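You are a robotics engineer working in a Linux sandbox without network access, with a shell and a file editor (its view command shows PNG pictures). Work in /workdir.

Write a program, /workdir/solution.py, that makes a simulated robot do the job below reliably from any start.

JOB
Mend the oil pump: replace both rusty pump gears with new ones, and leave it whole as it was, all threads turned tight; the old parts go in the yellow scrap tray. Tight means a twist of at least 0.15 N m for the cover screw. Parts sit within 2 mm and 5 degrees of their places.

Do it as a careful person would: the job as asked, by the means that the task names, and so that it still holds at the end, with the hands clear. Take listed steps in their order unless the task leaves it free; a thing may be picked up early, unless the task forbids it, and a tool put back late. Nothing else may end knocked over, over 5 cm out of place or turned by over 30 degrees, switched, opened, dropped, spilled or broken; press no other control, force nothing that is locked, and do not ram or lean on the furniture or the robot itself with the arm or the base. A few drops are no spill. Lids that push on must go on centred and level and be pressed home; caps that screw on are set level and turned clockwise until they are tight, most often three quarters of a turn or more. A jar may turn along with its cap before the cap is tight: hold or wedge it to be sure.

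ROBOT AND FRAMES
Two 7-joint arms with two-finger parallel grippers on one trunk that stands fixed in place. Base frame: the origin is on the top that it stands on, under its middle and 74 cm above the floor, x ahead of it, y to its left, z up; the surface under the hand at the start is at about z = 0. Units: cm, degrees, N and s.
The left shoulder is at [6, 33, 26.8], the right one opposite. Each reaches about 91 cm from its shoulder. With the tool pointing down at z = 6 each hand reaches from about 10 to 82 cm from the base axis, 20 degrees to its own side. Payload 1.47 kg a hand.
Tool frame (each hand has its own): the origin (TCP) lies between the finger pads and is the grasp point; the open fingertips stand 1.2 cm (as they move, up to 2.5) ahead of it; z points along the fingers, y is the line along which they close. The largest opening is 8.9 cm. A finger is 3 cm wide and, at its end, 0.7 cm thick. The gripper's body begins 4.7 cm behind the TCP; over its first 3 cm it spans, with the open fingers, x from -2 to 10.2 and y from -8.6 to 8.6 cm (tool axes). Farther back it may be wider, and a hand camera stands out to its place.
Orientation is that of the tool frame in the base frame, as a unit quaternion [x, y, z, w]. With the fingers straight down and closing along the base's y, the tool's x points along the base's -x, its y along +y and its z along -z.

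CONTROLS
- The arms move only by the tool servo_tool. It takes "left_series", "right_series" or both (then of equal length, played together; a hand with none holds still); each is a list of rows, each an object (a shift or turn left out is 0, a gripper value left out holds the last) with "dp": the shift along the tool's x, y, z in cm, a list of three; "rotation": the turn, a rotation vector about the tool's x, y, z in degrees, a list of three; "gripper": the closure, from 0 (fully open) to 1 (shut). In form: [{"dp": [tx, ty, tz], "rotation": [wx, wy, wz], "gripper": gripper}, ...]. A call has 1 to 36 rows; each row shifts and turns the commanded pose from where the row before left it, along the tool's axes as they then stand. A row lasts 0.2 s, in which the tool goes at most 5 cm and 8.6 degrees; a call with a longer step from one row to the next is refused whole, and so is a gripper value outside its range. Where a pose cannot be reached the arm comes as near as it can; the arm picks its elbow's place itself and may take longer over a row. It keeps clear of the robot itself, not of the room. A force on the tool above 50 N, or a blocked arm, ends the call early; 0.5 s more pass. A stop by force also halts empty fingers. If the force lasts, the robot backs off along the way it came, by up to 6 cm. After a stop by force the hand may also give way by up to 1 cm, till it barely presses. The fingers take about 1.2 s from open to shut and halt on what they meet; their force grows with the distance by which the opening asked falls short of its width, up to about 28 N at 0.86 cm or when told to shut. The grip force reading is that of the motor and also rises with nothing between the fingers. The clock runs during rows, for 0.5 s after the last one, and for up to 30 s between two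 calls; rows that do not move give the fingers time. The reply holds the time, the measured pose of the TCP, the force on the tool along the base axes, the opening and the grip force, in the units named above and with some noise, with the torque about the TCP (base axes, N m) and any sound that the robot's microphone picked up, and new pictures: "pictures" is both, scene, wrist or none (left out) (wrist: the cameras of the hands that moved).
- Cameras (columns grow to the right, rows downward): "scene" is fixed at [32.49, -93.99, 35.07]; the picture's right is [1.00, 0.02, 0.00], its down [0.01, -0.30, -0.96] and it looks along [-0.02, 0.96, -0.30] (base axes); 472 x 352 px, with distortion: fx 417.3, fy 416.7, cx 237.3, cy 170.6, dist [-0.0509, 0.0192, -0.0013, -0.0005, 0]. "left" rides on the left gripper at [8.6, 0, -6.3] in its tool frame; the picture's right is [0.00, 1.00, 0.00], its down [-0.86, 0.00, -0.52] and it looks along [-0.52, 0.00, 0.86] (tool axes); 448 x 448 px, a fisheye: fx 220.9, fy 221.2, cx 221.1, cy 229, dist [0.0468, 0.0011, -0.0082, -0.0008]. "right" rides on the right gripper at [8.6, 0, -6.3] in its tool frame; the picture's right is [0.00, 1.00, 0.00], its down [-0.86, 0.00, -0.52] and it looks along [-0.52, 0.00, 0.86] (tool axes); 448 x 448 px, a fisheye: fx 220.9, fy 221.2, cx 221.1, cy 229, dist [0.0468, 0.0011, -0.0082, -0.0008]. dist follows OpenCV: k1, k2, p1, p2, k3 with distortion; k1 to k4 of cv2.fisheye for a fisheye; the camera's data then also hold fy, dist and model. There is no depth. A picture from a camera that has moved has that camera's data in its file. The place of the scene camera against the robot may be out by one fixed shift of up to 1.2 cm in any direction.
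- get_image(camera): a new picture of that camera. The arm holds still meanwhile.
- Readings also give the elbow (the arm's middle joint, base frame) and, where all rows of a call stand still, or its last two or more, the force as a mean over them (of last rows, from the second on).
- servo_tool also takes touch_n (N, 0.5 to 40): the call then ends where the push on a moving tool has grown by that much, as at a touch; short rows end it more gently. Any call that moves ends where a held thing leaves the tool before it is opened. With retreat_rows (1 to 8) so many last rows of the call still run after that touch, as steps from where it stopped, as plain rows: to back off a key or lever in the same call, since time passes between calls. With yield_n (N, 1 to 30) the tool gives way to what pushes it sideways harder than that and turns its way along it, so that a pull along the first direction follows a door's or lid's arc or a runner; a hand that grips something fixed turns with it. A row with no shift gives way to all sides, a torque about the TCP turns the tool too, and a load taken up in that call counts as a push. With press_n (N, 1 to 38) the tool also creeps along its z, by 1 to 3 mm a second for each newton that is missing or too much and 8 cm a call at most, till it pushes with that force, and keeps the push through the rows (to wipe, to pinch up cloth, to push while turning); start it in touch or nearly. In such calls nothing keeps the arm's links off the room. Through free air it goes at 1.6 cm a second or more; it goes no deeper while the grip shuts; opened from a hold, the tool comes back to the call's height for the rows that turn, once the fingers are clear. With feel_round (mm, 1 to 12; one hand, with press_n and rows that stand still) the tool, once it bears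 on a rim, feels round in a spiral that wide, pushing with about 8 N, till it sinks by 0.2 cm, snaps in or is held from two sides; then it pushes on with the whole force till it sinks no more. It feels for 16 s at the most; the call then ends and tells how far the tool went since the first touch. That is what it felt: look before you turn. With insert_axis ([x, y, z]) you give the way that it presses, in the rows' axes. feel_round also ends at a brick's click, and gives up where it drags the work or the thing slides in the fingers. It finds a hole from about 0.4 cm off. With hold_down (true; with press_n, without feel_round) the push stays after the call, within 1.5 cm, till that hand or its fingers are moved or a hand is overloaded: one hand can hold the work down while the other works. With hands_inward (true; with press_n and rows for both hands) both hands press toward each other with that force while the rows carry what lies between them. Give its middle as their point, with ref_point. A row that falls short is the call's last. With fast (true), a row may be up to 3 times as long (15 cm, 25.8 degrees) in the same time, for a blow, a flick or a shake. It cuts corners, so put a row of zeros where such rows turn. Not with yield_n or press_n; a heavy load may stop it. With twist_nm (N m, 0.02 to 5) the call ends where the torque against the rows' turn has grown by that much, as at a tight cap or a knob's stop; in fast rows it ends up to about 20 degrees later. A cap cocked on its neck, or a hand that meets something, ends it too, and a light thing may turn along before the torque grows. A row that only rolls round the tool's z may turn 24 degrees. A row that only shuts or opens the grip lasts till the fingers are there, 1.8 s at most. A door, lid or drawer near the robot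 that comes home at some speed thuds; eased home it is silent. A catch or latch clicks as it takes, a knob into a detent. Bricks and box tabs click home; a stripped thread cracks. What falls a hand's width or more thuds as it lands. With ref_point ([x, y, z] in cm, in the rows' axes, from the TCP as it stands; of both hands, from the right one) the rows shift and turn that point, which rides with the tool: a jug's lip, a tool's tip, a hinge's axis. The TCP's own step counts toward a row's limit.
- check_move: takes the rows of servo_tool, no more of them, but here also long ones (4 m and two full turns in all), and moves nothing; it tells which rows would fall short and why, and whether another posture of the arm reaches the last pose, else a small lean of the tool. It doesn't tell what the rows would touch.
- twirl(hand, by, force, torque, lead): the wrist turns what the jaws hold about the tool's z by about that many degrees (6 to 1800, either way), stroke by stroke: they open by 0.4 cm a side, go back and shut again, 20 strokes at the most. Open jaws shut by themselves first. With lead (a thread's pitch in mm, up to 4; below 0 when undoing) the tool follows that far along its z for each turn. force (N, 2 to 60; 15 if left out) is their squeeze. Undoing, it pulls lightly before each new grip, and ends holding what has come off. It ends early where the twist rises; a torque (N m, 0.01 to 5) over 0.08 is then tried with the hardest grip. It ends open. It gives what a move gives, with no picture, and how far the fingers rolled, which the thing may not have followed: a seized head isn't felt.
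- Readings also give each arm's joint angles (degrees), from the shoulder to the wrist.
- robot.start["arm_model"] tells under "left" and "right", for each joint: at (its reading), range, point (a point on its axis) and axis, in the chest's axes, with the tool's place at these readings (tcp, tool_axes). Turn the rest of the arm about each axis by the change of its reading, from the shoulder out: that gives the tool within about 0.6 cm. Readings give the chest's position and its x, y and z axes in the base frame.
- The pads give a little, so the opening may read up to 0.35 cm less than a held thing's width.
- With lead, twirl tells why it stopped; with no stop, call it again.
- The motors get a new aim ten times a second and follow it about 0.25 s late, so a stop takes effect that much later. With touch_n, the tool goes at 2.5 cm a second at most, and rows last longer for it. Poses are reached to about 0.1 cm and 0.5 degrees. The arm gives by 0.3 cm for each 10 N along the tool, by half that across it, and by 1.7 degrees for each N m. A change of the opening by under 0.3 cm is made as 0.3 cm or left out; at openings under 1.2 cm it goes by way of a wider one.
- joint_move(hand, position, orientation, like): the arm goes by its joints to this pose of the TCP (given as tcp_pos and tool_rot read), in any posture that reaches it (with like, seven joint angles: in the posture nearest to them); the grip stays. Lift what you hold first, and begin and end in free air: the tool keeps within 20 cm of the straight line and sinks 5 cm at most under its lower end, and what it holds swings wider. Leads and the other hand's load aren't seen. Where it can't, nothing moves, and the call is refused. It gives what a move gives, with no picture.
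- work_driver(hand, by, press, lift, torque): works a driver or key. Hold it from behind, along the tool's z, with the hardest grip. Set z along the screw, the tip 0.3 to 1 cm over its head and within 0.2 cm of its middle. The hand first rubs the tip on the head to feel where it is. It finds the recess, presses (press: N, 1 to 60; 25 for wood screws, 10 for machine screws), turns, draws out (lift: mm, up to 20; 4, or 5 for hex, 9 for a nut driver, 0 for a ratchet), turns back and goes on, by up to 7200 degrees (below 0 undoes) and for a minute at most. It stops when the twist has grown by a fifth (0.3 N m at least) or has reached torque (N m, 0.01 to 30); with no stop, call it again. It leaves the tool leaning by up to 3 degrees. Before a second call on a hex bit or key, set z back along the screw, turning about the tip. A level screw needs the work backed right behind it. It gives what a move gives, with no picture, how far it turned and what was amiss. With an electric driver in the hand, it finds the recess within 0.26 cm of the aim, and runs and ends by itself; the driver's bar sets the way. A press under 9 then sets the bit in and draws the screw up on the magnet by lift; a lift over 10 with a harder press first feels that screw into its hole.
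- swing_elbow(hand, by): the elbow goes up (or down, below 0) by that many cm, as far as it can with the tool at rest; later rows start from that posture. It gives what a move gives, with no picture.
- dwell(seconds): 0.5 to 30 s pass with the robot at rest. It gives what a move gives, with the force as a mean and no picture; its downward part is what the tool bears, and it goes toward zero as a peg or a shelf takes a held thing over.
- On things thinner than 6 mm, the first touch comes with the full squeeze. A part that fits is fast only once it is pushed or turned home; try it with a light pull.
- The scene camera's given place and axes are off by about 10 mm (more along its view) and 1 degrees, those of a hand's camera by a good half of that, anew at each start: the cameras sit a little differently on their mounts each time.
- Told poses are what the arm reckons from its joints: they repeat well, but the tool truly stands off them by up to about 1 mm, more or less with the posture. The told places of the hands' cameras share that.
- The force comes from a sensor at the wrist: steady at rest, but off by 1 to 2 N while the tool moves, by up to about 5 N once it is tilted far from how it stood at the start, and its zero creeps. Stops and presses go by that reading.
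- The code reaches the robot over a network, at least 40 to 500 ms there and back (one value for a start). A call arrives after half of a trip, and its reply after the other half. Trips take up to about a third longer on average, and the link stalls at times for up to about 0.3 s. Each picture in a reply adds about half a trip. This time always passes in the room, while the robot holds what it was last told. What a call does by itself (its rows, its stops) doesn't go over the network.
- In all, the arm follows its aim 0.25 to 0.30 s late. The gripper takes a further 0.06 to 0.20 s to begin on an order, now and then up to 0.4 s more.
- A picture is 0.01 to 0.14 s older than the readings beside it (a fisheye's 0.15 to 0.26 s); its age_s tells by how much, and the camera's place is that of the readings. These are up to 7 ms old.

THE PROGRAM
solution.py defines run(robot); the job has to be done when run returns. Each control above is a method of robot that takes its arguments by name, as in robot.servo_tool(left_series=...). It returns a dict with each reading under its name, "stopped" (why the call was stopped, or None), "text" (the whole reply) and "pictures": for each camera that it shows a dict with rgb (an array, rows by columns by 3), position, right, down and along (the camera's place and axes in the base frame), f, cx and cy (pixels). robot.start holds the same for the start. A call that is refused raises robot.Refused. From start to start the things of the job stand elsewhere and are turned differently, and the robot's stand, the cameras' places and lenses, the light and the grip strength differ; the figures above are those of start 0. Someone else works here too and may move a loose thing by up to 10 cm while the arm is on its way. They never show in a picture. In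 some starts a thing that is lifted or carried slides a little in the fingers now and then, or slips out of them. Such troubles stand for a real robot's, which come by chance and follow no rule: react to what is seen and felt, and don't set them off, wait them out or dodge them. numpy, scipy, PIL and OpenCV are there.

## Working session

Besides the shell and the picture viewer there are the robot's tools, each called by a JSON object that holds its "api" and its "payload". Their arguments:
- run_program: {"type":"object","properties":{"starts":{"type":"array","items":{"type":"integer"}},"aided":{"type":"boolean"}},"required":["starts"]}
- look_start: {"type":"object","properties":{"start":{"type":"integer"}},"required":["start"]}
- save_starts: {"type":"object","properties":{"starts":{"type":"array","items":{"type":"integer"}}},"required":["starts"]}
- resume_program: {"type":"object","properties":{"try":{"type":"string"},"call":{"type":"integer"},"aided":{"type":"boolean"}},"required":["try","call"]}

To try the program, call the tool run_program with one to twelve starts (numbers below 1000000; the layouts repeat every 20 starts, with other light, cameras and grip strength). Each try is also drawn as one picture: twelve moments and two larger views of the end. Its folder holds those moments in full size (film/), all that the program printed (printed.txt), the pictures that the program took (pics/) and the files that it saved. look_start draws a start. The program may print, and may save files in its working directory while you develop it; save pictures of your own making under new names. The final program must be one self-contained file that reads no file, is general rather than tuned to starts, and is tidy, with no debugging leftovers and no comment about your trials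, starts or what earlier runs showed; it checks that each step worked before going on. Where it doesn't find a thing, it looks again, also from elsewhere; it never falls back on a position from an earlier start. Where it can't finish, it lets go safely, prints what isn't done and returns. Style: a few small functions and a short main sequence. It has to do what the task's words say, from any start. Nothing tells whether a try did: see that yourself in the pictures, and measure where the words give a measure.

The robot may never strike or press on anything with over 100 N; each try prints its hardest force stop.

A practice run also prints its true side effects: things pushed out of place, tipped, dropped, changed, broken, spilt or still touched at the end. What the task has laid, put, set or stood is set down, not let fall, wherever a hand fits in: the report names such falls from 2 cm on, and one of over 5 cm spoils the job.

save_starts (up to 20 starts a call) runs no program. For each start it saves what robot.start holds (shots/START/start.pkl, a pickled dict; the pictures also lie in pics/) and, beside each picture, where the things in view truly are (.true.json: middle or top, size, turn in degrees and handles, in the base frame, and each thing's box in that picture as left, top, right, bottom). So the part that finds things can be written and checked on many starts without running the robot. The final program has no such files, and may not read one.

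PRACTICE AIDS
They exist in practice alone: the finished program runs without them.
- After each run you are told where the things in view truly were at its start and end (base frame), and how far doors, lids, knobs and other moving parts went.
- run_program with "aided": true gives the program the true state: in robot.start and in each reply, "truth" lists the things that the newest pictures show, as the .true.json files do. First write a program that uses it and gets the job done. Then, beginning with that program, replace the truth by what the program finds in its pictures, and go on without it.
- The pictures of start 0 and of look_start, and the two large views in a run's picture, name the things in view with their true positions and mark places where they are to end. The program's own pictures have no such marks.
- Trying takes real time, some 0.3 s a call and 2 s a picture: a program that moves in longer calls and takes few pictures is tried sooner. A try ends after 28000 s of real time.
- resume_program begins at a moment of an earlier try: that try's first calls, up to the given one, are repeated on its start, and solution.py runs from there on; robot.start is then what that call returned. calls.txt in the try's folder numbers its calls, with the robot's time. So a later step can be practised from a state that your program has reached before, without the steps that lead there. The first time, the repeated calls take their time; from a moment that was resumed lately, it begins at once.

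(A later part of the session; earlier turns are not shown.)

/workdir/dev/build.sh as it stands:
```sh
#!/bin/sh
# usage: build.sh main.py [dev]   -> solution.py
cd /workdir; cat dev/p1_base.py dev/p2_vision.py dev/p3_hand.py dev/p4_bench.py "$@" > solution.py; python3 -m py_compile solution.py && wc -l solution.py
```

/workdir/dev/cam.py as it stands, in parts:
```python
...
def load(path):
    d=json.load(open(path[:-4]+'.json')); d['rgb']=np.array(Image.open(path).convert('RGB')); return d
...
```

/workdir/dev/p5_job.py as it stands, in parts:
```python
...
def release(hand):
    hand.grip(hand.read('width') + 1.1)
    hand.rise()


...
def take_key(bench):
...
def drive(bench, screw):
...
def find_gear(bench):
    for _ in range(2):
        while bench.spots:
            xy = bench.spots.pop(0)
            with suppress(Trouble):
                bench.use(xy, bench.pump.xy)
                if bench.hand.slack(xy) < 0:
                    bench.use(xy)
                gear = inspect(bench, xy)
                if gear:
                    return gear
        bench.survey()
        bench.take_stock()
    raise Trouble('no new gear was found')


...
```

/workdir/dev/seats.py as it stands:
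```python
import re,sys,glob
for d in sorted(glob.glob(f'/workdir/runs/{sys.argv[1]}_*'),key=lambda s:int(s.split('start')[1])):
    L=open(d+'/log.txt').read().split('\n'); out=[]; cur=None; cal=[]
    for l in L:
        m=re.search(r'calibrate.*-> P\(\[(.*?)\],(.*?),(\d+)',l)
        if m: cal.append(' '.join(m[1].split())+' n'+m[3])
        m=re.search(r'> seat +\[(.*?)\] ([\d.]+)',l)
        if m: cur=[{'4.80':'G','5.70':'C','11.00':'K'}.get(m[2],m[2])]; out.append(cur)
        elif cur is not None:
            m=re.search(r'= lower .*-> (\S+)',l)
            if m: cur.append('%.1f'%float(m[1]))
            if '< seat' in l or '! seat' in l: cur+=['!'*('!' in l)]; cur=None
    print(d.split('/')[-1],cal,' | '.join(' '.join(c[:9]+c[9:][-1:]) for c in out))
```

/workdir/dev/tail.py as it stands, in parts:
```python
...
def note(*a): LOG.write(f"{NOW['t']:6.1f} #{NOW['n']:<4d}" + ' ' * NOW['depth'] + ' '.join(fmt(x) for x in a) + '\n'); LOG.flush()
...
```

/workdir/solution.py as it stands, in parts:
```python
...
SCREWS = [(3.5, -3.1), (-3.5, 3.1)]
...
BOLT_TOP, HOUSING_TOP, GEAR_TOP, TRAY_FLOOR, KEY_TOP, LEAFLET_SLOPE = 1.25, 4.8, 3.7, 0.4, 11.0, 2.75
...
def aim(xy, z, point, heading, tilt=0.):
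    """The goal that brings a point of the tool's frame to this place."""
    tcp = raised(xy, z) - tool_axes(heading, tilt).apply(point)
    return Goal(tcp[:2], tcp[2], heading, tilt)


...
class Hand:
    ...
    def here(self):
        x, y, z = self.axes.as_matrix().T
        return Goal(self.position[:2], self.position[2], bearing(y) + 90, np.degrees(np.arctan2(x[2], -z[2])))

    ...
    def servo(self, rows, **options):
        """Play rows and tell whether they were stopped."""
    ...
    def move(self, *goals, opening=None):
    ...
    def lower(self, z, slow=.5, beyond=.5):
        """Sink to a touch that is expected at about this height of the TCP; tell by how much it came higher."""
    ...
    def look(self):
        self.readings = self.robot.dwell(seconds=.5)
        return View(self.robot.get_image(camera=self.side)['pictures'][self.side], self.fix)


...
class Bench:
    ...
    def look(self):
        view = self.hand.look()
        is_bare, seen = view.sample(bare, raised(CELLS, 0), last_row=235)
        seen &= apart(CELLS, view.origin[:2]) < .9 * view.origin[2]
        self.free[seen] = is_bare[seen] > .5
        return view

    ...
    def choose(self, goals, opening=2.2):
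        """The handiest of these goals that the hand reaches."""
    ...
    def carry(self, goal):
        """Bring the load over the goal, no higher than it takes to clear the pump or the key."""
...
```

View /tmp/a.png

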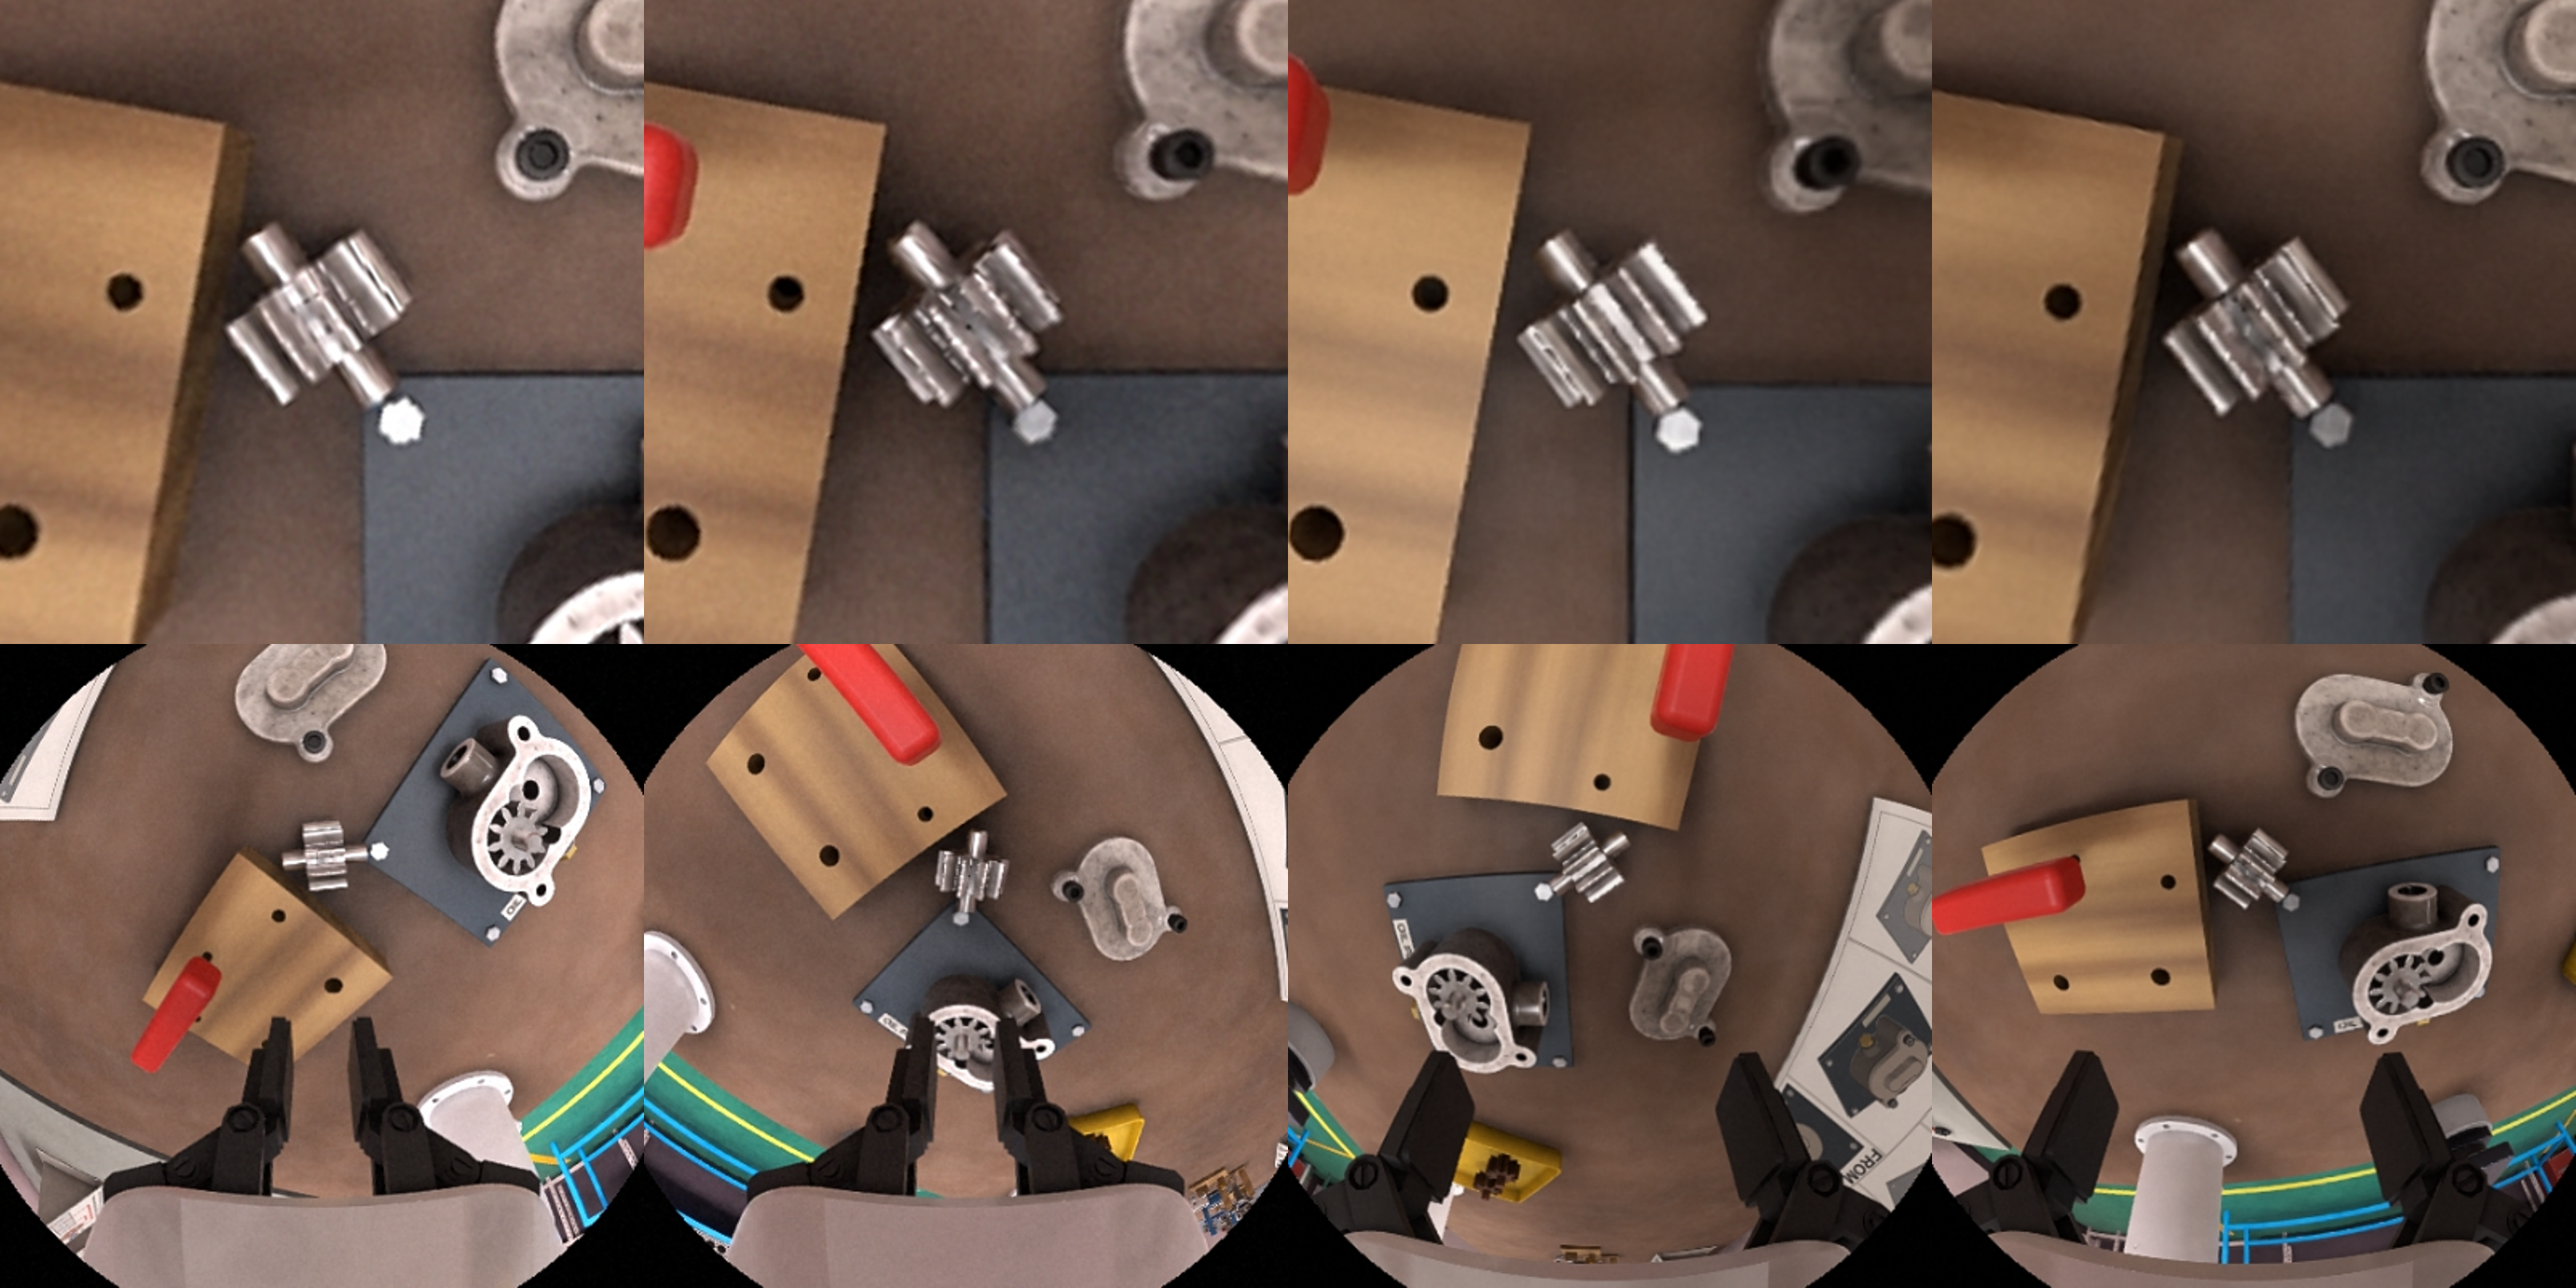

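```bash
cd /workdir; grep -n "feel_round" dev/e*.py | cut -c1-220; grep -h "feel\|felt" runs/0*/printed.txt | cut -c1-400 | head -8; python3 dev/seats.py 020 | cut -c1-220
```

```text
dev/e8.py:22:    r=L.servo([{}]*2,press_n=8,feel_round=4,pictures='wrist'); L.log('feel'); print(extra(r)); q(r,'pump cover'); q(r,'cover screw')
l feel -> [ 27.2  -11.83   8.87] w 2.03 ff 27.5 F [0.4, -0.1, 8.4] T [0.26, 0.13, 0.05] J7 -32.7  t 416.1
020_start0 ['27.17 -11.97 n26', '27.26 -12.04 n26'] G 1.3 1.4 1.4 0.0  | G !
020_start1 ['22.22 13.02 n26'] G 0.0  | G 0.0  | C 0.1  | K 2.8 2.8 2.8 2.7 -0.0 
020_start3 ['22.14 12.98 n26', '22.23 13.01 n27'] G 2.1 2.2 2.2 1.3 0.0  | G 1.3 1.3 1.4 1.4 1.3 1.3 0.1  | C 0.1  | K -0.0 
020_start5 ['27.18 -11.96 n26'] G 0.0  | G 1.9 1.3 1.4 1.4 1.4 1.5 0.0  | C 0.1  | K -0.0 
020_start6 ['17.16 -12. n27'] G 0.1  | G 0.3  | C 0.1  | K -0.0 
020_start7 ['22.21 -21.98 n25'] G 0.0  | G 0.0  | C 0.1  | K 3.1 0.4 0.4 0.4 0.4 0.4 0.4 0.4 
020_start8 ['27.17 -21.98 n25'] G 1.4 1.4 0.1  | G 2.0 2.4 2.3 2.3 1.8 1.7 1.8 1.8 !
020_start9 ['27.12 7.98 n26', '27.29 8.01 n25'] G 0.0 
020_start10 ['27.18 -22.03 n25'] G 0.0  | G 0.0  | C 1.2 1.3 1.3 0.1  | K -0.0 
020_start16 ['27.24 -16.99 n25'] G 1.4 1.5 1.3 1.3 0.0  | G 2.0 2.1 2.0 1.4 1.4 0.1  | C 1.2 1.3 1.3 1.2 0.1  | K !
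020_start17 ['27.14 7.95 n27', '27.29 8.04 n25'] G 1.7 2.0 0.1  | G 0.1  | C 1.3 1.3 1.3 0.1 
020_start18 ['27.18 -12.02 n26'] G 1.2 1.3 1.3 1.3 0.8 0.9 1.0 0.7 !
```

```bash
cd /workdir; W=170 dev/lg 020_start17 "> run_in" 3 48 | cut -c1-170
```

```text
 528.9 #268 = lower l 8.26 slow=2.00 -> 0.06
 530.4 #269 l 1 [27.22,8.13,8.30] h-89.8 w 3.24 F [0.60,-0.50,-0.10] Tz -0.01 
 531.6 #270 l 2 [27.26,8.08,14.52] h-89.8 w 3.24 F [0.70,-0.80,0.20] Tz -0.01 
 531.6 #270 > run_in [3.50,-3.10]
 531.6 #270 > over_screw [3.50,-3.10] 140
 537.1 #271 l 23 [30.79,4.97,14.44] h91.3 w 2.23 F [0.60,-0.60,0.00] Tz -0.01 
 542.2 #272 l 15 t3 [30.80,4.98,8.30] h91.1 w 2.23 F [0.60,-0.60,-0.10] Tz -0.01 
 542.2 #272 = lower l 8.35 slow=1.40 beyond=0 -> 0.00
 543.9 #273 l 1 [30.72,4.97,8.31] h91.1 w 1.33 F [-1.90,-0.70,0.00] Tz -0.02 
 547.1 #274 l 12 {'twist_nm': 0.22} [30.69,4.92,8.26] h171.1 w 1.33 F [-3.10,-0.60,3.10] Tz 0.00 
 551.1 #275 l 13 [30.78,5.01,8.24] h91.8 w 2.16 F [0.40,-0.70,0.40] Tz 0.00 
 552.6 #276 l 1 [30.70,5.00,8.25] h91.5 w 1.30 F [-1.90,-0.90,0.60] Tz -0.01 
 555.8 #277 l 12 {'twist_nm': 0.22} [30.65,4.94,8.24] h171.1 w 1.30 F [-2.80,-0.90,3.00] Tz 0.06 
 559.8 #278 l 13 [30.75,4.93,8.25] h91.6 w 2.20 F [0.30,-0.90,0.60] Tz 0.00 
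 561.5 #279 l 1 [30.71,4.95,8.25] h91.6 w 1.30 F [-1.00,-0.90,0.60] Tz -0.01 
 564.7 #280 l 12 {'twist_nm': 0.22} [30.68,4.92,8.24] h170.9 w 1.30 F [-3.00,-0.40,3.50] Tz 0.01 
 568.7 #281 l 13 [30.78,4.94,8.25] h91.6 w 2.20 F [0.30,-0.50,0.10] Tz -0.01 
 570.4 #282 l 1 [30.69,5.00,8.27] h91.5 w 1.33 F [-1.90,-1.10,0.40] Tz -0.03 
 573.6 #283 l 12 {'twist_nm': 0.22} [30.62,4.93,8.25] h171.1 w 1.30 F [-3.60,-0.50,4.00] Tz 0.00 
 577.7 #284 l 13 [30.83,4.98,8.24] h91.8 w 2.16 F [0.40,-0.70,0.50] Tz -0.01 
 579.1 #285 l 1 [30.73,4.96,8.26] h91.5 w 1.33 F [-2.30,-0.90,1.30] Tz -0.01 
 582.4 #286 l 12 {'twist_nm': 0.22} [30.63,4.94,8.27] h171.1 w 1.33 F [-3.00,0.00,4.00] Tz -0.01 
 586.4 #287 l 13 [30.78,4.99,8.26] h91.6 w 2.23 F [0.40,-0.60,0.20] Tz -0.02 
 587.8 #288 l 1 [30.72,4.98,8.23] h91.5 w 1.30 F [-2.10,-0.90,0.80] Tz -0.04 
 592.3 #289 l 12 {'twist_nm': 0.22} [30.84,4.92,8.24] h171.5 w 1.33 F [0.00,-2.80,2.20] Tz 0.03 
 596.2 #290 l 13 [30.74,5.00,8.24] h91.6 w 2.23 F [0.40,-0.70,0.10] Tz -0.02 
 597.6 #291 l 1 [30.71,5.00,8.25] h91.5 w 1.30 F [-0.90,-0.60,1.00] Tz -0.02 
 602.4 #292 l 12 {'twist_nm': 0.22} [30.81,4.91,8.25] h171.2 w 1.33 F [0.00,-0.50,3.20] Tz 0.08 
 606.0 #293 l 13 [30.77,5.01,8.25] h91.5 w 2.20 F [0.40,-0.30,1.20] Tz -0.02 
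 607.3 #294 l 2 [30.72,4.98,14.40] h91.3 w 2.20 F [0.50,-0.60,-0.10] Tz -0.01 
 607.3 #294 < run_in False
 607.3 #294 > run_in [-3.50,3.10]
 607.3 #294 > over_screw [-3.50,3.10] 140
 608.7 #295 l 3 [23.75,11.14,14.43] h89.2 w 2.20 F [0.70,-0.20,0.50] Tz 0.00 
 613.6 #296 l 15 t3 [23.79,11.19,8.69] h89.2 w 2.20 F [0.30,-0.40,0.20] Tz 0.00 STOP14 the force on the t
 613.6 #296 = lower l 8.35 slow=1.40 beyond=0 -> 0.34
 613.6 #296 ! over_screw Trouble('the fingers did not get round a screw')
 613.6 #296 ! run_in Trouble('the fingers did not get round a screw')
 613.6 #296 > run_in [3.50,-3.10]
 613.6 #296 > over_screw [3.50,-3.10] 140
 615.4 #297 l 5 [30.81,4.92,14.48] h91.5 w 2.20 F [0.70,-0.90,0.00] Tz -0.01 
 620.5 #298 l 15 t3 [30.77,4.96,8.31] h91.3 w 2.20 F [0.50,-0.50,0.20] Tz 0.00 
 620.5 #298 = lower l 8.35 slow=1.40 beyond=0 -> 0.00
 622.0 #299 l 1 [30.70,4.95,8.29] h91.3 w 1.30 F [-1.10,-1.30,0.20] Tz -0.04 
 627.2 #300 l 12 {'twist_nm': 0.22} [30.77,4.91,8.26] h171.6 w 1.30 F [-0.10,-2.80,2.60] Tz 0.08 
 631.0 #301 l 13 [30.82,4.97,8.35] h91.5 w 2.20 F [0.70,-0.70,0.10] Tz -0.01 
 632.5 #302 l 1 [30.75,4.98,8.30] h91.5 w 1.30 F [-2.20,-0.60,1.70] Tz -0.03 
 637.7 #303 l 12 {'twist_nm': 0.22} [30.80,4.92,8.25] h171.6 w 1.30 F [-0.50,-2.70,2.60] Tz 0.08 
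 641.6 #304 l 13 [30.75,5.01,8.34] h91.6 w 2.20 F [0.80,-0.50,0.60] Tz -0.02 
 643.0 #305 l 1 [30.71,4.97,8.25] h91.3 w 1.30 F [-0.40,-1.30,0.20] Tz -0.01 
 647.8 #306 l 12 {'twist_nm': 0.22} [30.80,4.92,8.25] h171.5 w 1.30 F [-0.70,-3.10,2.60] Tz 0.07 
 651.6 #307 l 13 [30.79,4.99,8.36] h91.6 w 2.20 F [0.40,-0.70,0.20] Tz 0.00 
```

```bash
cd /workdir; f=$(grep -l "l feel" runs/0*/printed.txt); echo $f; grep -B6 -A12 "l feel" $f | cut -c1-420; W=150 dev/lg 020_start10 "> over_screw" 0 70 | cut -c1-150 | awk '{print $1,$2,$3,$4,$5,$6,$8,$10,$12}' | sed -n '1,62p'
```

```text
runs/010_start0/printed.txt
l move [ 27.2  -11.85   7.9 ] -> [ 27.16 -11.93   8.41] w 2.07 ff 27.8 F [0.0, 0.2, -1.6] T [-0.03, 0.0, 0.0] J7 -35.1 stopped in row 19 t 388.4
   T [([27.1, -12.0, 6.2], -90.0, [4.9, 7.5])]
l move [ 27.5 -12.    7.9] -> [ 27.43 -12.07  10.32] w 2.03 ff 27.6 F [0.0, 0.3, -2.0] T [-0.05, 0.01, -0.01] J7 -34.0 stopped in row 3  t 392.9
   T [([27.4, -12.1, 7.5], -90.0, [6.2, 8.8])]
l move [ 27.2 -11.7   7.9] -> [ 27.19 -11.82  10.08] w 2.03 ff 27.8 F [0.6, -0.8, -2.4] T [-0.08, 0.0, 0.0] J7 -33.7 stopped in row 6  t 397.7
   T [([27.2, -11.9, 7.2], -90.0, [5.9, 8.6])]
l feel -> [ 27.2  -11.83   8.87] w 2.03 ff 27.5 F [0.4, -0.1, 8.4] T [0.26, 0.13, 0.05] J7 -32.7  t 416.1
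['the left tool went since the first touch: [-0.08, 0.0, -0.06]']
   T [([27.2, -11.9, 6.1], -90.0, [4.8, 7.3])]
   T [([23.7, -8.9, 5.9], 105.0, [4.8, 7.0]), ([30.7, -15.1, 5.9], 118.0, [4.8, 7.0])]
75.6 #56 > over_screw [3.50,-3.10] -140   
83.8 #57 r 36 [30.01,-24.28,19.96] h253.7 2.25 [-0.40,0.20,-0.20] 0.02
85.2 #58 r 4 [30.77,-25.09,14.48] h237.9 2.25 [-0.10,0.30,-0.10] 0.00
90.4 #59 r 15 t3 [30.75,-25.10,8.29] w F Tz
90.4 #59 = lower r 8.35 beyond=0 -0.00 
91.9 #60 r 1 [30.74,-25.07,8.29] h237.9 1.32 [-1.30,1.10,-0.20] 0.01
94.9 #61 r 12 [30.73,-25.09,8.38] h158.2 1.32 [-2.20,-0.20,0.50] 0.02
98.6 #62 r 13 [30.75,-25.00,8.29] h237.6 2.16 [-0.20,0.00,0.20] 0.00
99.9 #63 r 1 [30.74,-25.03,8.28] h237.6 1.29 [-0.10,0.00,0.10] 0.01
103.0 #64 r 12 [30.79,-25.10,8.41] h158.1 1.29 [0.00,-2.50,0.60] 0.02
106.5 #65 r 13 [30.79,-25.11,8.25] h237.6 2.19 [-0.30,0.20,0.00] 0.01
107.8 #66 r 1 [30.76,-25.02,8.28] h237.7 1.32 [-1.70,1.40,-0.10] 0.01
110.8 #67 r 12 [30.75,-25.14,8.39] h158.2 1.29 [-0.60,0.80,-0.70] -0.01
114.3 #68 r 13 [30.73,-25.06,8.26] h237.7 2.19 [-0.30,0.20,0.30] 0.01
115.7 #69 r 1 [30.71,-25.07,8.27] h238.0 1.32 [-0.60,0.00,0.30] 0.02
118.8 #70 r 12 [30.72,-25.09,8.39] h158.1 1.32 [0.20,0.50,-0.20] 0.03
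122.2 #71 r 13 [30.74,-25.04,8.29] h237.6 2.16 [-0.40,0.20,0.10] 0.01
123.7 #72 r 1 [30.75,-25.05,8.29] h237.8 1.29 [0.40,-0.20,-0.10] 0.02
126.8 #73 r 12 [30.76,-25.12,8.39] h158.1 1.29 [-1.30,0.50,0.50] 0.00
130.5 #74 r 13 [30.72,-25.07,8.28] h237.6 2.19 [-0.40,0.20,-0.30] 0.00
131.7 #75 r 1 [30.71,-25.09,8.29] h237.7 1.29 [-0.60,0.00,0.10] 0.00
134.8 #76 r 12 [30.73,-25.06,8.43] h158.2 1.29 [-0.40,0.10,-0.20] 0.02
138.2 #77 r 13 [30.74,-25.05,8.29] h237.9 2.19 [-0.50,0.40,-0.30] 0.00
138.2 #77 > over_screw [-3.50,3.10] -140   
139.9 #78 r 5 [23.66,-19.02,14.45] h258.7 2.19 [-0.40,0.00,0.00] 0.02
145.2 #79 r 15 t3 [23.69,-18.92,8.25] w F Tz
145.2 #79 = lower r 8.35 beyond=0 0.00 
146.7 #80 r 1 [23.69,-18.92,8.26] h258.7 1.29 [-0.70,0.50,0.10] 0.02
149.7 #81 r 12 [23.68,-18.90,8.36] h178.9 1.29 [-0.70,0.50,0.50] 0.02
153.4 #82 r 13 [23.67,-18.93,8.30] h258.2 2.19 [-0.30,0.20,-0.10] 0.00
154.8 #83 r 1 [23.71,-18.95,8.29] h258.5 1.29 [1.90,-0.30,-0.30] 0.00
157.9 #84 r 12 [23.70,-18.90,8.40] h178.6 1.29 [-0.10,0.50,0.40] 0.02
161.3 #85 r 13 [23.67,-18.90,8.26] h258.4 2.19 [-0.30,0.50,0.10] 0.01
162.8 #86 r 1 [23.70,-18.92,8.26] h258.6 1.32 [0.50,0.10,-0.20] 0.00
165.8 #87 r 12 [23.70,-18.88,8.36] h178.7 1.32 [-0.10,0.40,0.30] 0.00
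169.5 #88 r 13 [23.70,-18.92,8.28] h258.7 2.16 [-0.80,0.40,0.00] 0.01
170.9 #89 r 1 [23.72,-18.92,8.28] h258.7 1.29 [0.00,0.20,0.10] 0.03
174.0 #90 r 12 [23.67,-18.89,8.38] h178.7 1.29 [-0.20,0.30,0.60] 0.02
177.6 #91 r 13 [23.67,-18.92,8.27] h258.3 2.19 [-0.50,0.40,0.20] 0.01
179.1 #92 r 1 [23.70,-18.93,8.27] h258.6 1.29 [1.40,-0.40,0.10] 0.02
182.1 #93 r 12 [23.70,-18.86,8.38] h178.9 1.23 [-0.50,1.10,-0.20] 0.00
185.7 #94 r 13 [23.65,-18.89,8.28] h258.7 2.16 [-0.60,0.30,0.00] 0.01
187.1 #95 r 1 [23.70,-18.89,8.28] h258.6 1.29 [1.90,-0.70,0.10] 0.03
190.5 #96 r 12 [23.69,-18.91,8.35] h178.6 1.29 [-0.30,0.30,-0.10] 0.02
194.2 #97 r 13 [23.70,-18.85,8.29] h258.2 2.16 [-0.50,0.60,-0.10] 0.00
194.2 #98 > take cover P([ -22.03],5.70,0.24,0) 27.18 
195.8 #99 r 4 [27.24,-21.99,14.38] h-89.8 3.24 [-0.60,0.30,0.10] 0.01
199.8 #100 r 11 t3 [27.24,-21.99,8.24] w F Tz
199.8 #100 = lower r 8.15 ->  
201.2 #101 r 1 [27.22,-21.98,8.28] h-89.8 2.07 [-1.70,-0.50,3.60] -0.08
202.8 #102 r 7 t10 [27.22,-21.98,8.29] w F Tz
203.9 #103 r 6 t3 [27.22,-21.98,8.28] w F Tz
203.9 #103 = lower r 8.15 0.13  
204.9 #104 r 1 [27.21,-21.98,8.27] h-89.4 3.24 [-0.40,0.10,0.00] 0.02
204.9 #104 ! take Trouble('a part not picked 
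204.9 #104 ! lift_cover Trouble('a part not picked 
204.9 #104 > lift_cover     
204.9 #104 > clear_spot     
208.2 #106 r 11 [4.90,-6.50,19.98] h-29.7 3.24 [-0.40,0.20,0.10] 0.01
209.3 #108 pic right cover screw[23.7, 5.9]y143 screw[30.7, 5.9]y148
209.3 #108 < clear_spot [ 11.5 ]  
209.3 #108 > over_screw [3.50,-3.10] -140   
```

```bash
cd /workdir; cat > dev/x1.py <<'E'
_seat0 = seat
def seat(bench, xy, z, turns, depth):
    hand = bench.hand
    goal = bench.choose([aim(xy, z, hand.load.point, turn - hand.load.turn) for turn in turns])
    bench.carry(goal)
    top = hand.here.z
    offs = [(.17, 0), (0, -.17), (-.2, .15), (.12, .25), (0, 0)]
    for k, off in enumerate(offs):
        hand.move(goal._replace(xy=goal.xy + off, z=top))
        early = hand.lower(goal.z, slow=depth)
        note('TRY', hand.load.kind.name, str(off), early)
        for _ in range(3):
            if early < .35: break
            hand.servo([{}] * 2, press_n=6, feel_round=3)
            early = hand.here.z - goal.z
            note('FELT', early)
        hand.look()
        if k == len(offs) - 1: break
        hand.move(hand.here._replace(z=top))
        hand.look()
    release(hand)
    hand.look()
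def tighten_screws(bench):
    home = take_key(bench)
    for screw in SCREWS:
        drive(bench, screw)
        bench.hand.look()
    _seat0(bench, home.xy, KEY_TOP, [home.turn], 3.)
    bench.key = home
E
dev/build.sh dev/p5_job.py dev/x1.py dev/tail.py; python3 -m py_compile solution.py
```

```text
1034 solution.py
```

{"api": "run_program", "payload": {"starts": [3,5,6,10], "aided": true}}

```text
start 3: the program ran to its end; ended at 641 s after 315 calls; force stops 2, the hardest at 50 N; side effects: op cover is still touched; picture: runs/021_start3/film.png
truly, at the start (base frame, cm): new pump gear middle [32.1, 8.2, 2.6], turned -170.0 degrees; new pump gear middle [12.8, 7.8, 2.6], turned -130.0 degrees; pump cover middle [22.2, 13.0, 6.1], turned -90.0 degrees; cover screw middle [18.7, 16.1, 5.4], turned -90.0 degrees; cover screw middle [25.7, 9.9, 5.4], turned -90.0 degrees; yellow scrap tray top [14.8, -14.8, 0.4], turned -115.0 degrees; red hex key middle [35.0, 33.1, 5.7], turned -128.0 degrees; leaflet middle [54.1, 5.2, 13.3], turned -94.0 degrees; gear board middle [31.7, 35.6, 1.6], turned -128.0 degrees
truly, at the end (base frame, cm): pump cover middle [22.1, 13.1, 6.6], turned -89.0 degrees; cover screw middle [18.7, 16.1, 5.9], turned 151.0 degrees; cover screw middle [25.7, 9.9, 5.9], turned 148.0 degrees; rusty pump gear middle [16.4, -11.7, 3.0], turned -105.0 degrees; rusty pump gear middle [13.4, -18.0, 3.0], turned -87.0 degrees; yellow scrap tray top [14.8, -14.8, 0.4], turned -115.0 degrees; red hex key middle [35.0, 33.1, 5.7], turned -128.0 degrees; gear board middle [31.7, 35.6, 1.6], turned -128.0 degrees; yellow scrap tray middle [14.8, -14.8, 1.5], turned -115.0 degrees; leaflet middle [54.1, 5.2, 13.3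], turned -94.0 degrees; connecting rod middle [31.0, -88.0, 8.0], turned -90.0 degrees; new piston middle [19.0, -90.5, 2.4], turned -66.0 degrees; gudgeon pin middle [22.7, -77.0, 3.8], turned -90.0 degrees; rod rack middle [31.0, -88.0, 5.1], turned -90.0 degrees; pin board middle [25.5, -77.0, 2.4], turned -90.0 degrees
fit_cover: the arm was stopped on its way
t 640.5 calls 315

start 5: the program ran to its end; ended at 583 s after 282 calls; force stops 2, the hardest at 50 N; side effects: none; picture: runs/021_start5/film.png
truly, at the start (base frame, cm): new pump gear middle [15.0, -0.3, 2.6], turned 42.0 degrees; new pump gear middle [30.2, 19.6, 2.6], turned 158.0 degrees; pump cover middle [27.2, -12.0, 6.1], turned -90.0 degrees; cover screw middle [23.7, -8.9, 5.4], turned -90.0 degrees; cover screw middle [30.7, -15.1, 5.4], turned -90.0 degrees; yellow scrap tray top [37.2, -35.8, 0.4], turned -67.0 degrees; red hex key middle [43.2, 5.1, 5.7], turned -106.0 degrees; yellow scrap tray middle [37.2, -35.8, 1.5], turned -67.0 degrees; leaflet middle [61.3, -8.6, 13.3], turned -89.0 degrees; gear board middle [39.2, 6.3, 1.6], turned -106.0 degrees
truly, at the end (base frame, cm): new pump gear middle [27.2, -13.8, 3.7], turned 3.0 degrees; new pump gear middle [27.2, -10.2, 3.7], turned 125.0 degrees; pump cover middle [27.2, -12.1, 6.1], turned -90.0 degrees; cover screw middle [23.7, -8.9, 5.9], turned 162.0 degrees; cover screw middle [30.7, -15.1, 5.9], turned 114.0 degrees; rusty pump gear middle [36.0, -32.5, 3.0], turned -135.0 degrees; rusty pump gear middle [38.6, -39.1, 3.0], turned -116.0 degrees; red hex key middle [43.2, 5.1, 5.7], turned -106.0 degrees; gear board middle [39.2, 6.3, 1.6], turned -106.0 degrees; yellow scrap tray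 middle [37.2, -35.8, 1.5], turned -67.0 degrees; leaflet middle [61.3, -8.6, 13.3], turned -89.0 degrees
fit_cover: the arm was stopped on its way
t 583.0 calls 282

start 6: the program ran to its end; ended at 613 s after 285 calls; force stops 2, the hardest at 50 N; side effects: op cover is still touched; picture: runs/021_start6/film.png
truly, at the start (base frame, cm): new pump gear middle [6.7, 9.5, 2.6], turned 24.0 degrees; new pump gear middle [29.4, -0.6, 2.6], turned 6.0 degrees; pump cover middle [17.2, -12.0, 6.1], turned -90.0 degrees; cover screw middle [13.7, -8.9, 5.4], turned -90.0 degrees; cover screw middle [20.7, -15.1, 5.4], turned -90.0 degrees; yellow scrap tray top [30.0, -43.9, 0.4], turned -88.0 degrees; red hex key middle [31.5, 9.6, 5.7], turned -89.0 degrees; leaflet middle [56.8, -10.8, 13.3], turned -90.0 degrees; yellow scrap tray middle [30.0, -43.9, 1.5], turned -88.0 degrees; gear board middle [27.3, 9.6, 1.6], turned -89.0 degrees
truly, at the end (base frame, cm): new pump gear middle [17.2, -13.9, 3.7], turned -2.0 degrees; new pump gear middle [17.2, -10.2, 3.7], turned 21.0 degrees; pump cover middle [17.2, -12.1, 6.6], turned -90.0 degrees; cover screw middle [13.7, -8.9, 5.9], turned 145.0 degrees; cover screw middle [20.7, -15.1, 5.9], turned 146.0 degrees; rusty pump gear middle [29.8, -40.3, 3.0], turned -166.0 degrees; rusty pump gear middle [30.1, -47.3, 3.0], turned -161.0 degrees; yellow scrap tray top [30.0, -43.9, 0.4], turned -88.0 degrees; gear board middle [27.3, 9.6, 1.6], turned -89.0 degrees; red hex key middle [31.5, 9.6, 5.7], turned -89.0 degrees; yellow scrap tray middle [30.0, -43.9, 1.5], turned -88.0 degrees; leaflet middle [56.8, -10.8, 13.3], turned -90.0 degrees
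fit_cover: the arm was stopped on its way
t 612.9 calls 285

start 10: the program ran to its end; ended at 542 s after 307 calls; force stops 2, the hardest at 59 N; side effects: op cover is still touched; picture: runs/021_start10/film.png
truly, at the start (base frame, cm): new pump gear middle [19.5, -5.2, 2.6], turned -85.0 degrees; new pump gear middle [28.2, 9.7, 2.6], turned 64.0 degrees; pump cover middle [27.2, -22.0, 6.1], turned -90.0 degrees; cover screw middle [23.7, -18.9, 5.4], turned -90.0 degrees; cover screw middle [30.7, -25.1, 5.4], turned -90.0 degrees; yellow scrap tray top [28.4, -45.0, 0.4], turned -54.0 degrees; red hex key middle [41.7, -0.7, 5.7], turned -90.0 degrees; leaflet middle [57.3, -11.2, 13.3], turned -95.0 degrees; gear board middle [37.5, -0.7, 1.6], turned -90.0 degrees; yellow scrap tray middle [28.4, -45.0, 1.5], turned -54.0 degrees
truly, at the end (base frame, cm): new pump gear middle [27.2, -20.2, 3.7], turned -124.0 degrees; new pump gear middle [27.2, -23.8, 3.7], turned -4.0 degrees; pump cover middle [27.1, -22.0, 6.6], turned -90.0 degrees; cover screw middle [23.7, -18.9, 5.9], turned 129.0 degrees; cover screw middle [30.7, -25.1, 5.9], turned 146.0 degrees; rusty pump gear middle [26.6, -42.3, 3.0], turned -149.0 degrees; rusty pump gear middle [30.6, -47.9, 3.0], turned -131.0 degrees; yellow scrap tray middle [28.4, -45.0, 1.5], turned -54.0 degrees; gear board middle [37.5, -0.7, 1.6], turned -90.0 degrees; red hex key middle [41.7, -0.7, 5.7], turned -90.0 degrees; leaflet middle [57.3, -11.2, 13.3], turned -95.0 degrees
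find_parts: the pump or the tray was not seen
fit_cover: the arm was stopped on its way
t 542.4 calls 307
```

```bash
cd /workdir; for s in 3 5 6 10; do echo == $s; grep -A400 "> seat" runs/021_start$s/log.txt | grep "TRY\|FELT\|feel_round\|pic.*\(new gear\|cover\[\)" | sed -e 's/.*TRY/\nTRY/' -e 's/.*FELT/F/' -e 's/.*feel_round.*F \(\[[^]]*\]\).*J7 [-0-9.]*/ \1/' -e 's/the [a-z]* tool went since the first touch://' -e 's/.*pic [a-z]*//' -e 's/new gear//g' -e 's/cover screw[^ ]* [^ ]* [^ ]*//g' | tr '\n' ' ' | sed 's/TRY/\n/g' | cut -c1-330; echo; done; W=250 dev/lg 021_start5 "stopped on its" 8 0
```

```text
== 3
 
 gear (0.17, 0) 2.16  [-0.30,0.00,-1.90]  [-0.22, 0.16, -2.12] / stopped in row 2 (left hand): it sank and bears again, or is held from two sides; the commanded pose is now the measured one F -0.01  [22.2, 14.8, 3.7]y-162  [22.2, 14.8, 10.2]y-161  
 gear (0, -0.17) 1.43  [1.60,0.00,-2.10]  [-0.12, 0.17, -1.36] / stopped in row 2 (left hand): it sank and bears again, or is held from two sides; the commanded pose is now the measured one F -0.00  [22.2, 14.8, 3.7]y-161  [22.1, 14.9, 10.2]y-161  
 gear (-0.2, 0.15) 2.03  [5.60,3.70,4.10]  [0.03, -0.08, 0.0] F -0.01  [22.2, 14.8, 3.7]y-155T1  [22.0, 14.8, 10.0]y-156  
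 gear (0.12, 0.25) 2.10  [-0.10,0.20,-1.80]  [-0.13, -0.06, -2.03] / stopped in row 2 (left hand): it sank and bears again, or is held from two sides; the commanded pose is now the measured one F -0.01  [22.2, 14.8, 3.7]y-157  [22.2, 14.8, 10.2]y-157  
 gear (0, 0) 0.02  
 gear (0.17, 0) 2.05  [1.10,-0.80,-2.70]  [-0.17, 0.07, -2.02] / stopped in row 2 (left hand): it sank and bears again, or is held from two sides; the commanded pose is now the measured one F 0.01  [22.2, 14.8, 3.7]y-160 [22.2, 11.3, 3.7]y-108  [22.1, 11.3, 10.2]y-108  
 gear (0, -0.17) 2.05  [0.60,0.50,-1.90]  [-0.07, 0.11, -2.0] / stopped in row 2 (left hand): it sank and bears again, or is held from two sides; the commanded pose is now the measured one F -0.02  [22.2, 11.2, 3.7]y-108  [22.2, 11.1, 10.2]y-108  
 gear (-0.2, 0.15) 1.94  [1.00,0.60,-1.70]  [0.03, -0.04, 0.0] / stopped in row 2 (left hand): it sank and bears again, or is held from two sides; the commanded pose is now the measured one F -0.00  [22.2, 14.9, 3.7]y-162 [22.2, 11.2, 3.7]y-107  [22.2, 11.2, 10.2]y-107  
 gear (0.12, 0.25) 2.09  [0.00,0.20,-1.80]  [-0.1, -0.17, -2.0] / stopped in row 2 (left hand): it sank and bears again, or is held from two sides; the commanded pose is now the measured one F 0.03  
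 gear (0, 0) -0.00  
 cover (0.17, 0) 1.29  [10.60,6.50,2.80]  [-0.14, -0.02, 0.01] F 0.04  [22.2, 14.8, 3.7]y-163 [22.2, 11.2, 3.7]y-109 cover[22.2, 13.0, 6.1]y-90T1   

== 5
 
 gear (0.17, 0) 2.11  [0.00,0.50,-1.60]  [-0.07, -0.07, -2.0] / stopped in row 2 (right hand): it sank and bears again, or is held from two sides; the commanded pose is now the measured one F 0.01  [27.2, -10.2, 3.7]y127  [27.2, -10.3, 10.1]y127T1  
 gear (0, -0.17) 1.35  [0.30,-0.20,-1.40]  [-0.13, 0.04, 0.03] / stopped in row 2 (right hand): it sank and bears again, or is held from two sides; the commanded pose is now the measured one F 0.05  [27.1, -10.2, 3.7]y130T1  [27.1, -10.3, 10.2]y130T1  
 gear (-0.2, 0.15) 2.11  [-0.20,-0.20,-1.40]  [0.06, -0.13, -2.04] / stopped in row 2 (right hand): it sank and bears again, or is held from two sides; the commanded pose is now the measured one F -0.00  [27.2, -10.2, 3.7]y130  [27.2, -10.2, 10.2]y131  
 gear (0.12, 0.25) 2.25  [0.00,0.30,-1.60]  [-0.22, -0.34, -2.22] / stopped in row 2 (right hand): it sank and bears again, or is held from two sides; the commanded pose is now the measured one F 0.01  [27.2, -10.2, 3.7]y131  [27.2, -10.3, 10.2]y131  
 gear (0, 0) 0.01  [27.2, -10.2, 3.8]y131  
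 gear (0.17, 0) 1.35  [-0.40,0.50,-0.90]  [0.02, -0.15, 0.01] / stopped in row 2 (right hand): it sank and bears again, or is held from two sides; the commanded pose is now the measured one F 0.02  [27.2, -13.8, 3.7]y1T1 [27.2, -10.2, 3.7]y128  [27.3, -13.8, 10.2]y1  
 gear (0, -0.17) 0.05  [27.2, -13.9, 3.7]y1  [27.2, -13.9, 10.2]y1  
 gear (-0.2, 0.15) 2.17  [0.90,-0.10,-1.00]  [0.01, -0.24, -2.08] / stopped in row 2 (right hand): it sank and bears again, or is held from two sides; the commanded pose is now the measured one F 0.02  [27.2, -10.2, 3.7]y124  [27.2, -13.7, 10.2]y1T1  
 gear (0.12, 0.25) 2.16  [-0.10,-0.20,-1.00]  [-0.13, -0.3, -2.13] / stopped in row 2 (right hand): it sank and bears again, or is held from two sides; the commanded pose is now the measured one F 0.03  [27.2, -13.8, 3.7]y2 [27.2, -10.2, 3.7]y125  [27.2, -13.8, 10.2]y2  
 gear (0, 0) 1.34  [0.00,-0.20,-1.00]  [-0.06, -0.11, -1.33] / stopped in row 2 (right hand): it sank and bears again, or is held from two sides; the commanded pose is now the measured one F -0.00  
 cover (0.17, 0) 1.39  [0.10,-0.60,-0.80]  [-0.07, -0.05, -1.16] / stopped in row 2 (right hand): it sank and bears again, or is held from two sides; the commanded pose is now the measured one F 0.09  [27.2, -13.8, 3.7]y3 cover[27.3, -12.0, 6.1]y-90   

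== 6
 
 gear (0.17, 0) 2.14  [0.10,0.40,-1.80]  [-0.13, -0.11, -2.05] / stopped in row 2 (right hand): it sank and bears again, or is held from two sides; the commanded pose is now the measured one F 0.00  [17.2, -10.2, 3.7]y18  [17.2, -10.2, 10.2]y18  
 gear (0, -0.17) 0.03  [17.2, -10.3, 10.2]y18  
 gear (-0.2, 0.15) 2.13  [0.70,0.80,-2.20]  [0.09, -0.25, -2.14] / stopped in row 2 (right hand): it sank and bears again, or is held from two sides; the commanded pose is now the measured one F 0.01  [17.2, -10.2, 3.7]y19  [17.1, -10.3, 10.2]y20T1  
 gear (0.12, 0.25) 2.21  [-0.10,-0.20,-1.70]  [-0.15, -0.39, -2.21] / stopped in row 2 (right hand): it sank and bears again, or is held from two sides; the commanded pose is now the measured one F 0.02  [17.2, -10.2, 3.7]y21  [17.1, -10.2, 10.2]y21  
 gear (0, 0) 0.03  [17.2, -10.2, 3.7]y22  
 gear (0.17, 0) 2.06  [0.50,0.00,-1.90]  [-0.13, -0.13, -2.01] / stopped in row 2 (right hand): it sank and bears again, or is held from two sides; the commanded pose is now the measured one F -0.01  [17.2, -13.8, 3.7]y-1  [17.2, -13.8, 10.2]y-1  
 gear (0, -0.17) 0.04  [17.2, -13.9, 3.8]y-2  [17.1, -13.9, 10.2]y-2  
 gear (-0.2, 0.15) 2.12  [0.10,-0.60,-1.60]  [0.08, -0.26, -2.09] / stopped in row 2 (right hand): it sank and bears again, or is held from two sides; the commanded pose is now the measured one F -0.00  [17.2, -13.8, 3.7]y-2  [17.2, -13.8, 10.2]y-2  
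 gear (0.12, 0.25) 2.17  [0.60,-0.30,-1.80]  [-0.18, -0.4, -2.15] / stopped in row 2 (right hand): it sank and bears again, or is held from two sides; the commanded pose is now the measured one F -0.00  [17.2, -13.8, 3.8]y-1T1 [17.2, -10.2, 3.7]y20  
 gear (0, 0) 1.37  [1.00,0.80,-2.40]  [0.01, -0.14, -1.28] / stopped in row 2 (right hand): it sank and bears again, or is held from two sides; the commanded pose is now the measured one F -0.03  
 cover (0.17, 0) 1.39  [-0.10,-0.20,-1.40]  [-0.07, -0.08, -1.19] / stopped in row 2 (right hand): it sank and bears again, or is held from two sides; the commanded pose is now the measured one F 0.09  [17.2, -13.8, 3.7]y-3 cover[17.3, -12.0, 6.1]y-90   

== 10
 
 gear (0.17, 0) 1.96  [0.70,0.00,-1.90]  [-0.19, 0.02, 0.02] / stopped in row 2 (right hand): it sank and bears again, or is held from two sides; the commanded pose is now the measured one F 0.02  [27.1, -20.2, 3.8]y-126T1  [27.2, -20.2, 10.2]y-126T1  
 gear (0, -0.17) 1.39  [-0.30,-0.10,0.40]  [0.01, 0.15, -1.32] / stopped in row 2 (right hand): it sank and bears again, or is held from two sides; the commanded pose is now the measured one F -0.01  [27.2, -20.2, 3.7]y-128  [27.2, -20.2, 10.2]y-128  
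 gear (-0.2, 0.15) 2.11  [0.70,0.20,-2.10]  [0.11, -0.13, -2.06] / stopped in row 2 (right hand): it sank and bears again, or is held from two sides; the commanded pose is now the measured one F -0.01  [27.2, -20.3, 10.2]y-128  
 gear (0.12, 0.25) 2.18  [0.60,0.50,-1.90]  [-0.14, -0.21, -2.14] / stopped in row 2 (right hand): it sank and bears again, or is held from two sides; the commanded pose is now the measured one F 0.00  
 gear (0, 0) 0.01  
 gear (0.17, 0) 2.06  [0.60,1.40,-2.40]  [-0.14, -0.02, -1.99] / stopped in row 2 (right hand): it sank and bears again, or is held from two sides; the commanded pose is now the measured one F -0.01  [27.2, -20.2, 3.7]y-126 [27.2, -23.8, 3.7]y-1  [27.2, -23.8, 10.2]y-1  
 gear (0, -0.17) 2.10  [1.10,1.20,-2.30]  [-0.12, 0.07, -1.28] / stopped in row 2 (right hand): it sank and bears again, or is held from two sides; the commanded pose is now the measured one F -0.01  [27.2, -23.8, 3.7]y-2  [27.2, -23.8, 10.3]y-2  
 gear (-0.2, 0.15) 2.11  [-0.60,0.20,-1.60]  [0.11, -0.11, -1.36] / stopped in row 2 (right hand): it sank and bears again, or is held from two sides; the commanded pose is now the measured one F -0.02  [27.2, -23.8, 10.2]y-3  
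 gear (0.12, 0.25) 2.04  [0.30,0.20,-1.80]  [-0.18, -0.22, -2.07] / stopped in row 2 (right hand): it sank and bears again, or is held from two sides; the commanded pose is now the measured one F -0.03  [27.2, -20.2, 3.7]y-124 [27.2, -23.8, 3.7]y-3  [27.1, -23.8, 10.2]y-3  
 gear (0, 0) 0.01  
 cover (0.17, 0) 1.39  [-0.30,0.50,-2.70]  [-0.08, -0.03, -1.25] / stopped in row 2 (right hand): it sank and bears again, or is held from two sides; the commanded pose is now the measured one F 0.04  [27.2, -23.8, 3.7]y-4 cover[27.3, -22.0, 6.1]y-90   

 572.0 #276 r 1 [27.40,-11.99,11.58] h89.8 w 2.09 F [0.00,-0.30,-1.00] Tz 0.00 
 574.8 #277 r 21 t3 [27.38,-12.00,9.62] h89.8 w 2.09 F [0.10,-0.50,-1.00] Tz -0.01 STOP8 the force on the t
 574.8 #277 = lower r 8.23 slow=2.00 -> 1.39
 574.8 #277 TRY cover (0.17, 0) 1.39
 578.3 #278 r 2 {'press_n': 6, 'feel_round': 3} [27.21,-11.99,8.32] h90.0 w 2.09 F [0.10,-0.60,-0.80] Tz 0.00 the right tool went since the first touch: [-0.07, -0.05, -1.16] / STOP2 it sank and bears 
 578.3 #278 FELT 0.09
 579.7 #280 pic right new gear[27.2, -13.8, 3.7]y3 cover[27.3, -12.0, 6.1]y-90 cover screw[23.7, -8.9, 5.9]y162 cover screw[30.7, -15.1, 5.9]y114
 581.6 #281 r 1 [27.25,-12.06,9.35] h90.0 w 2.09 F [0.60,0.20,-3.90] Tz 0.01 stops so far: 1, the hardest at 50 N / STOP1 the force on the t
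 581.6 #281 ! seat Trouble('the arm was stopped on its way')
```

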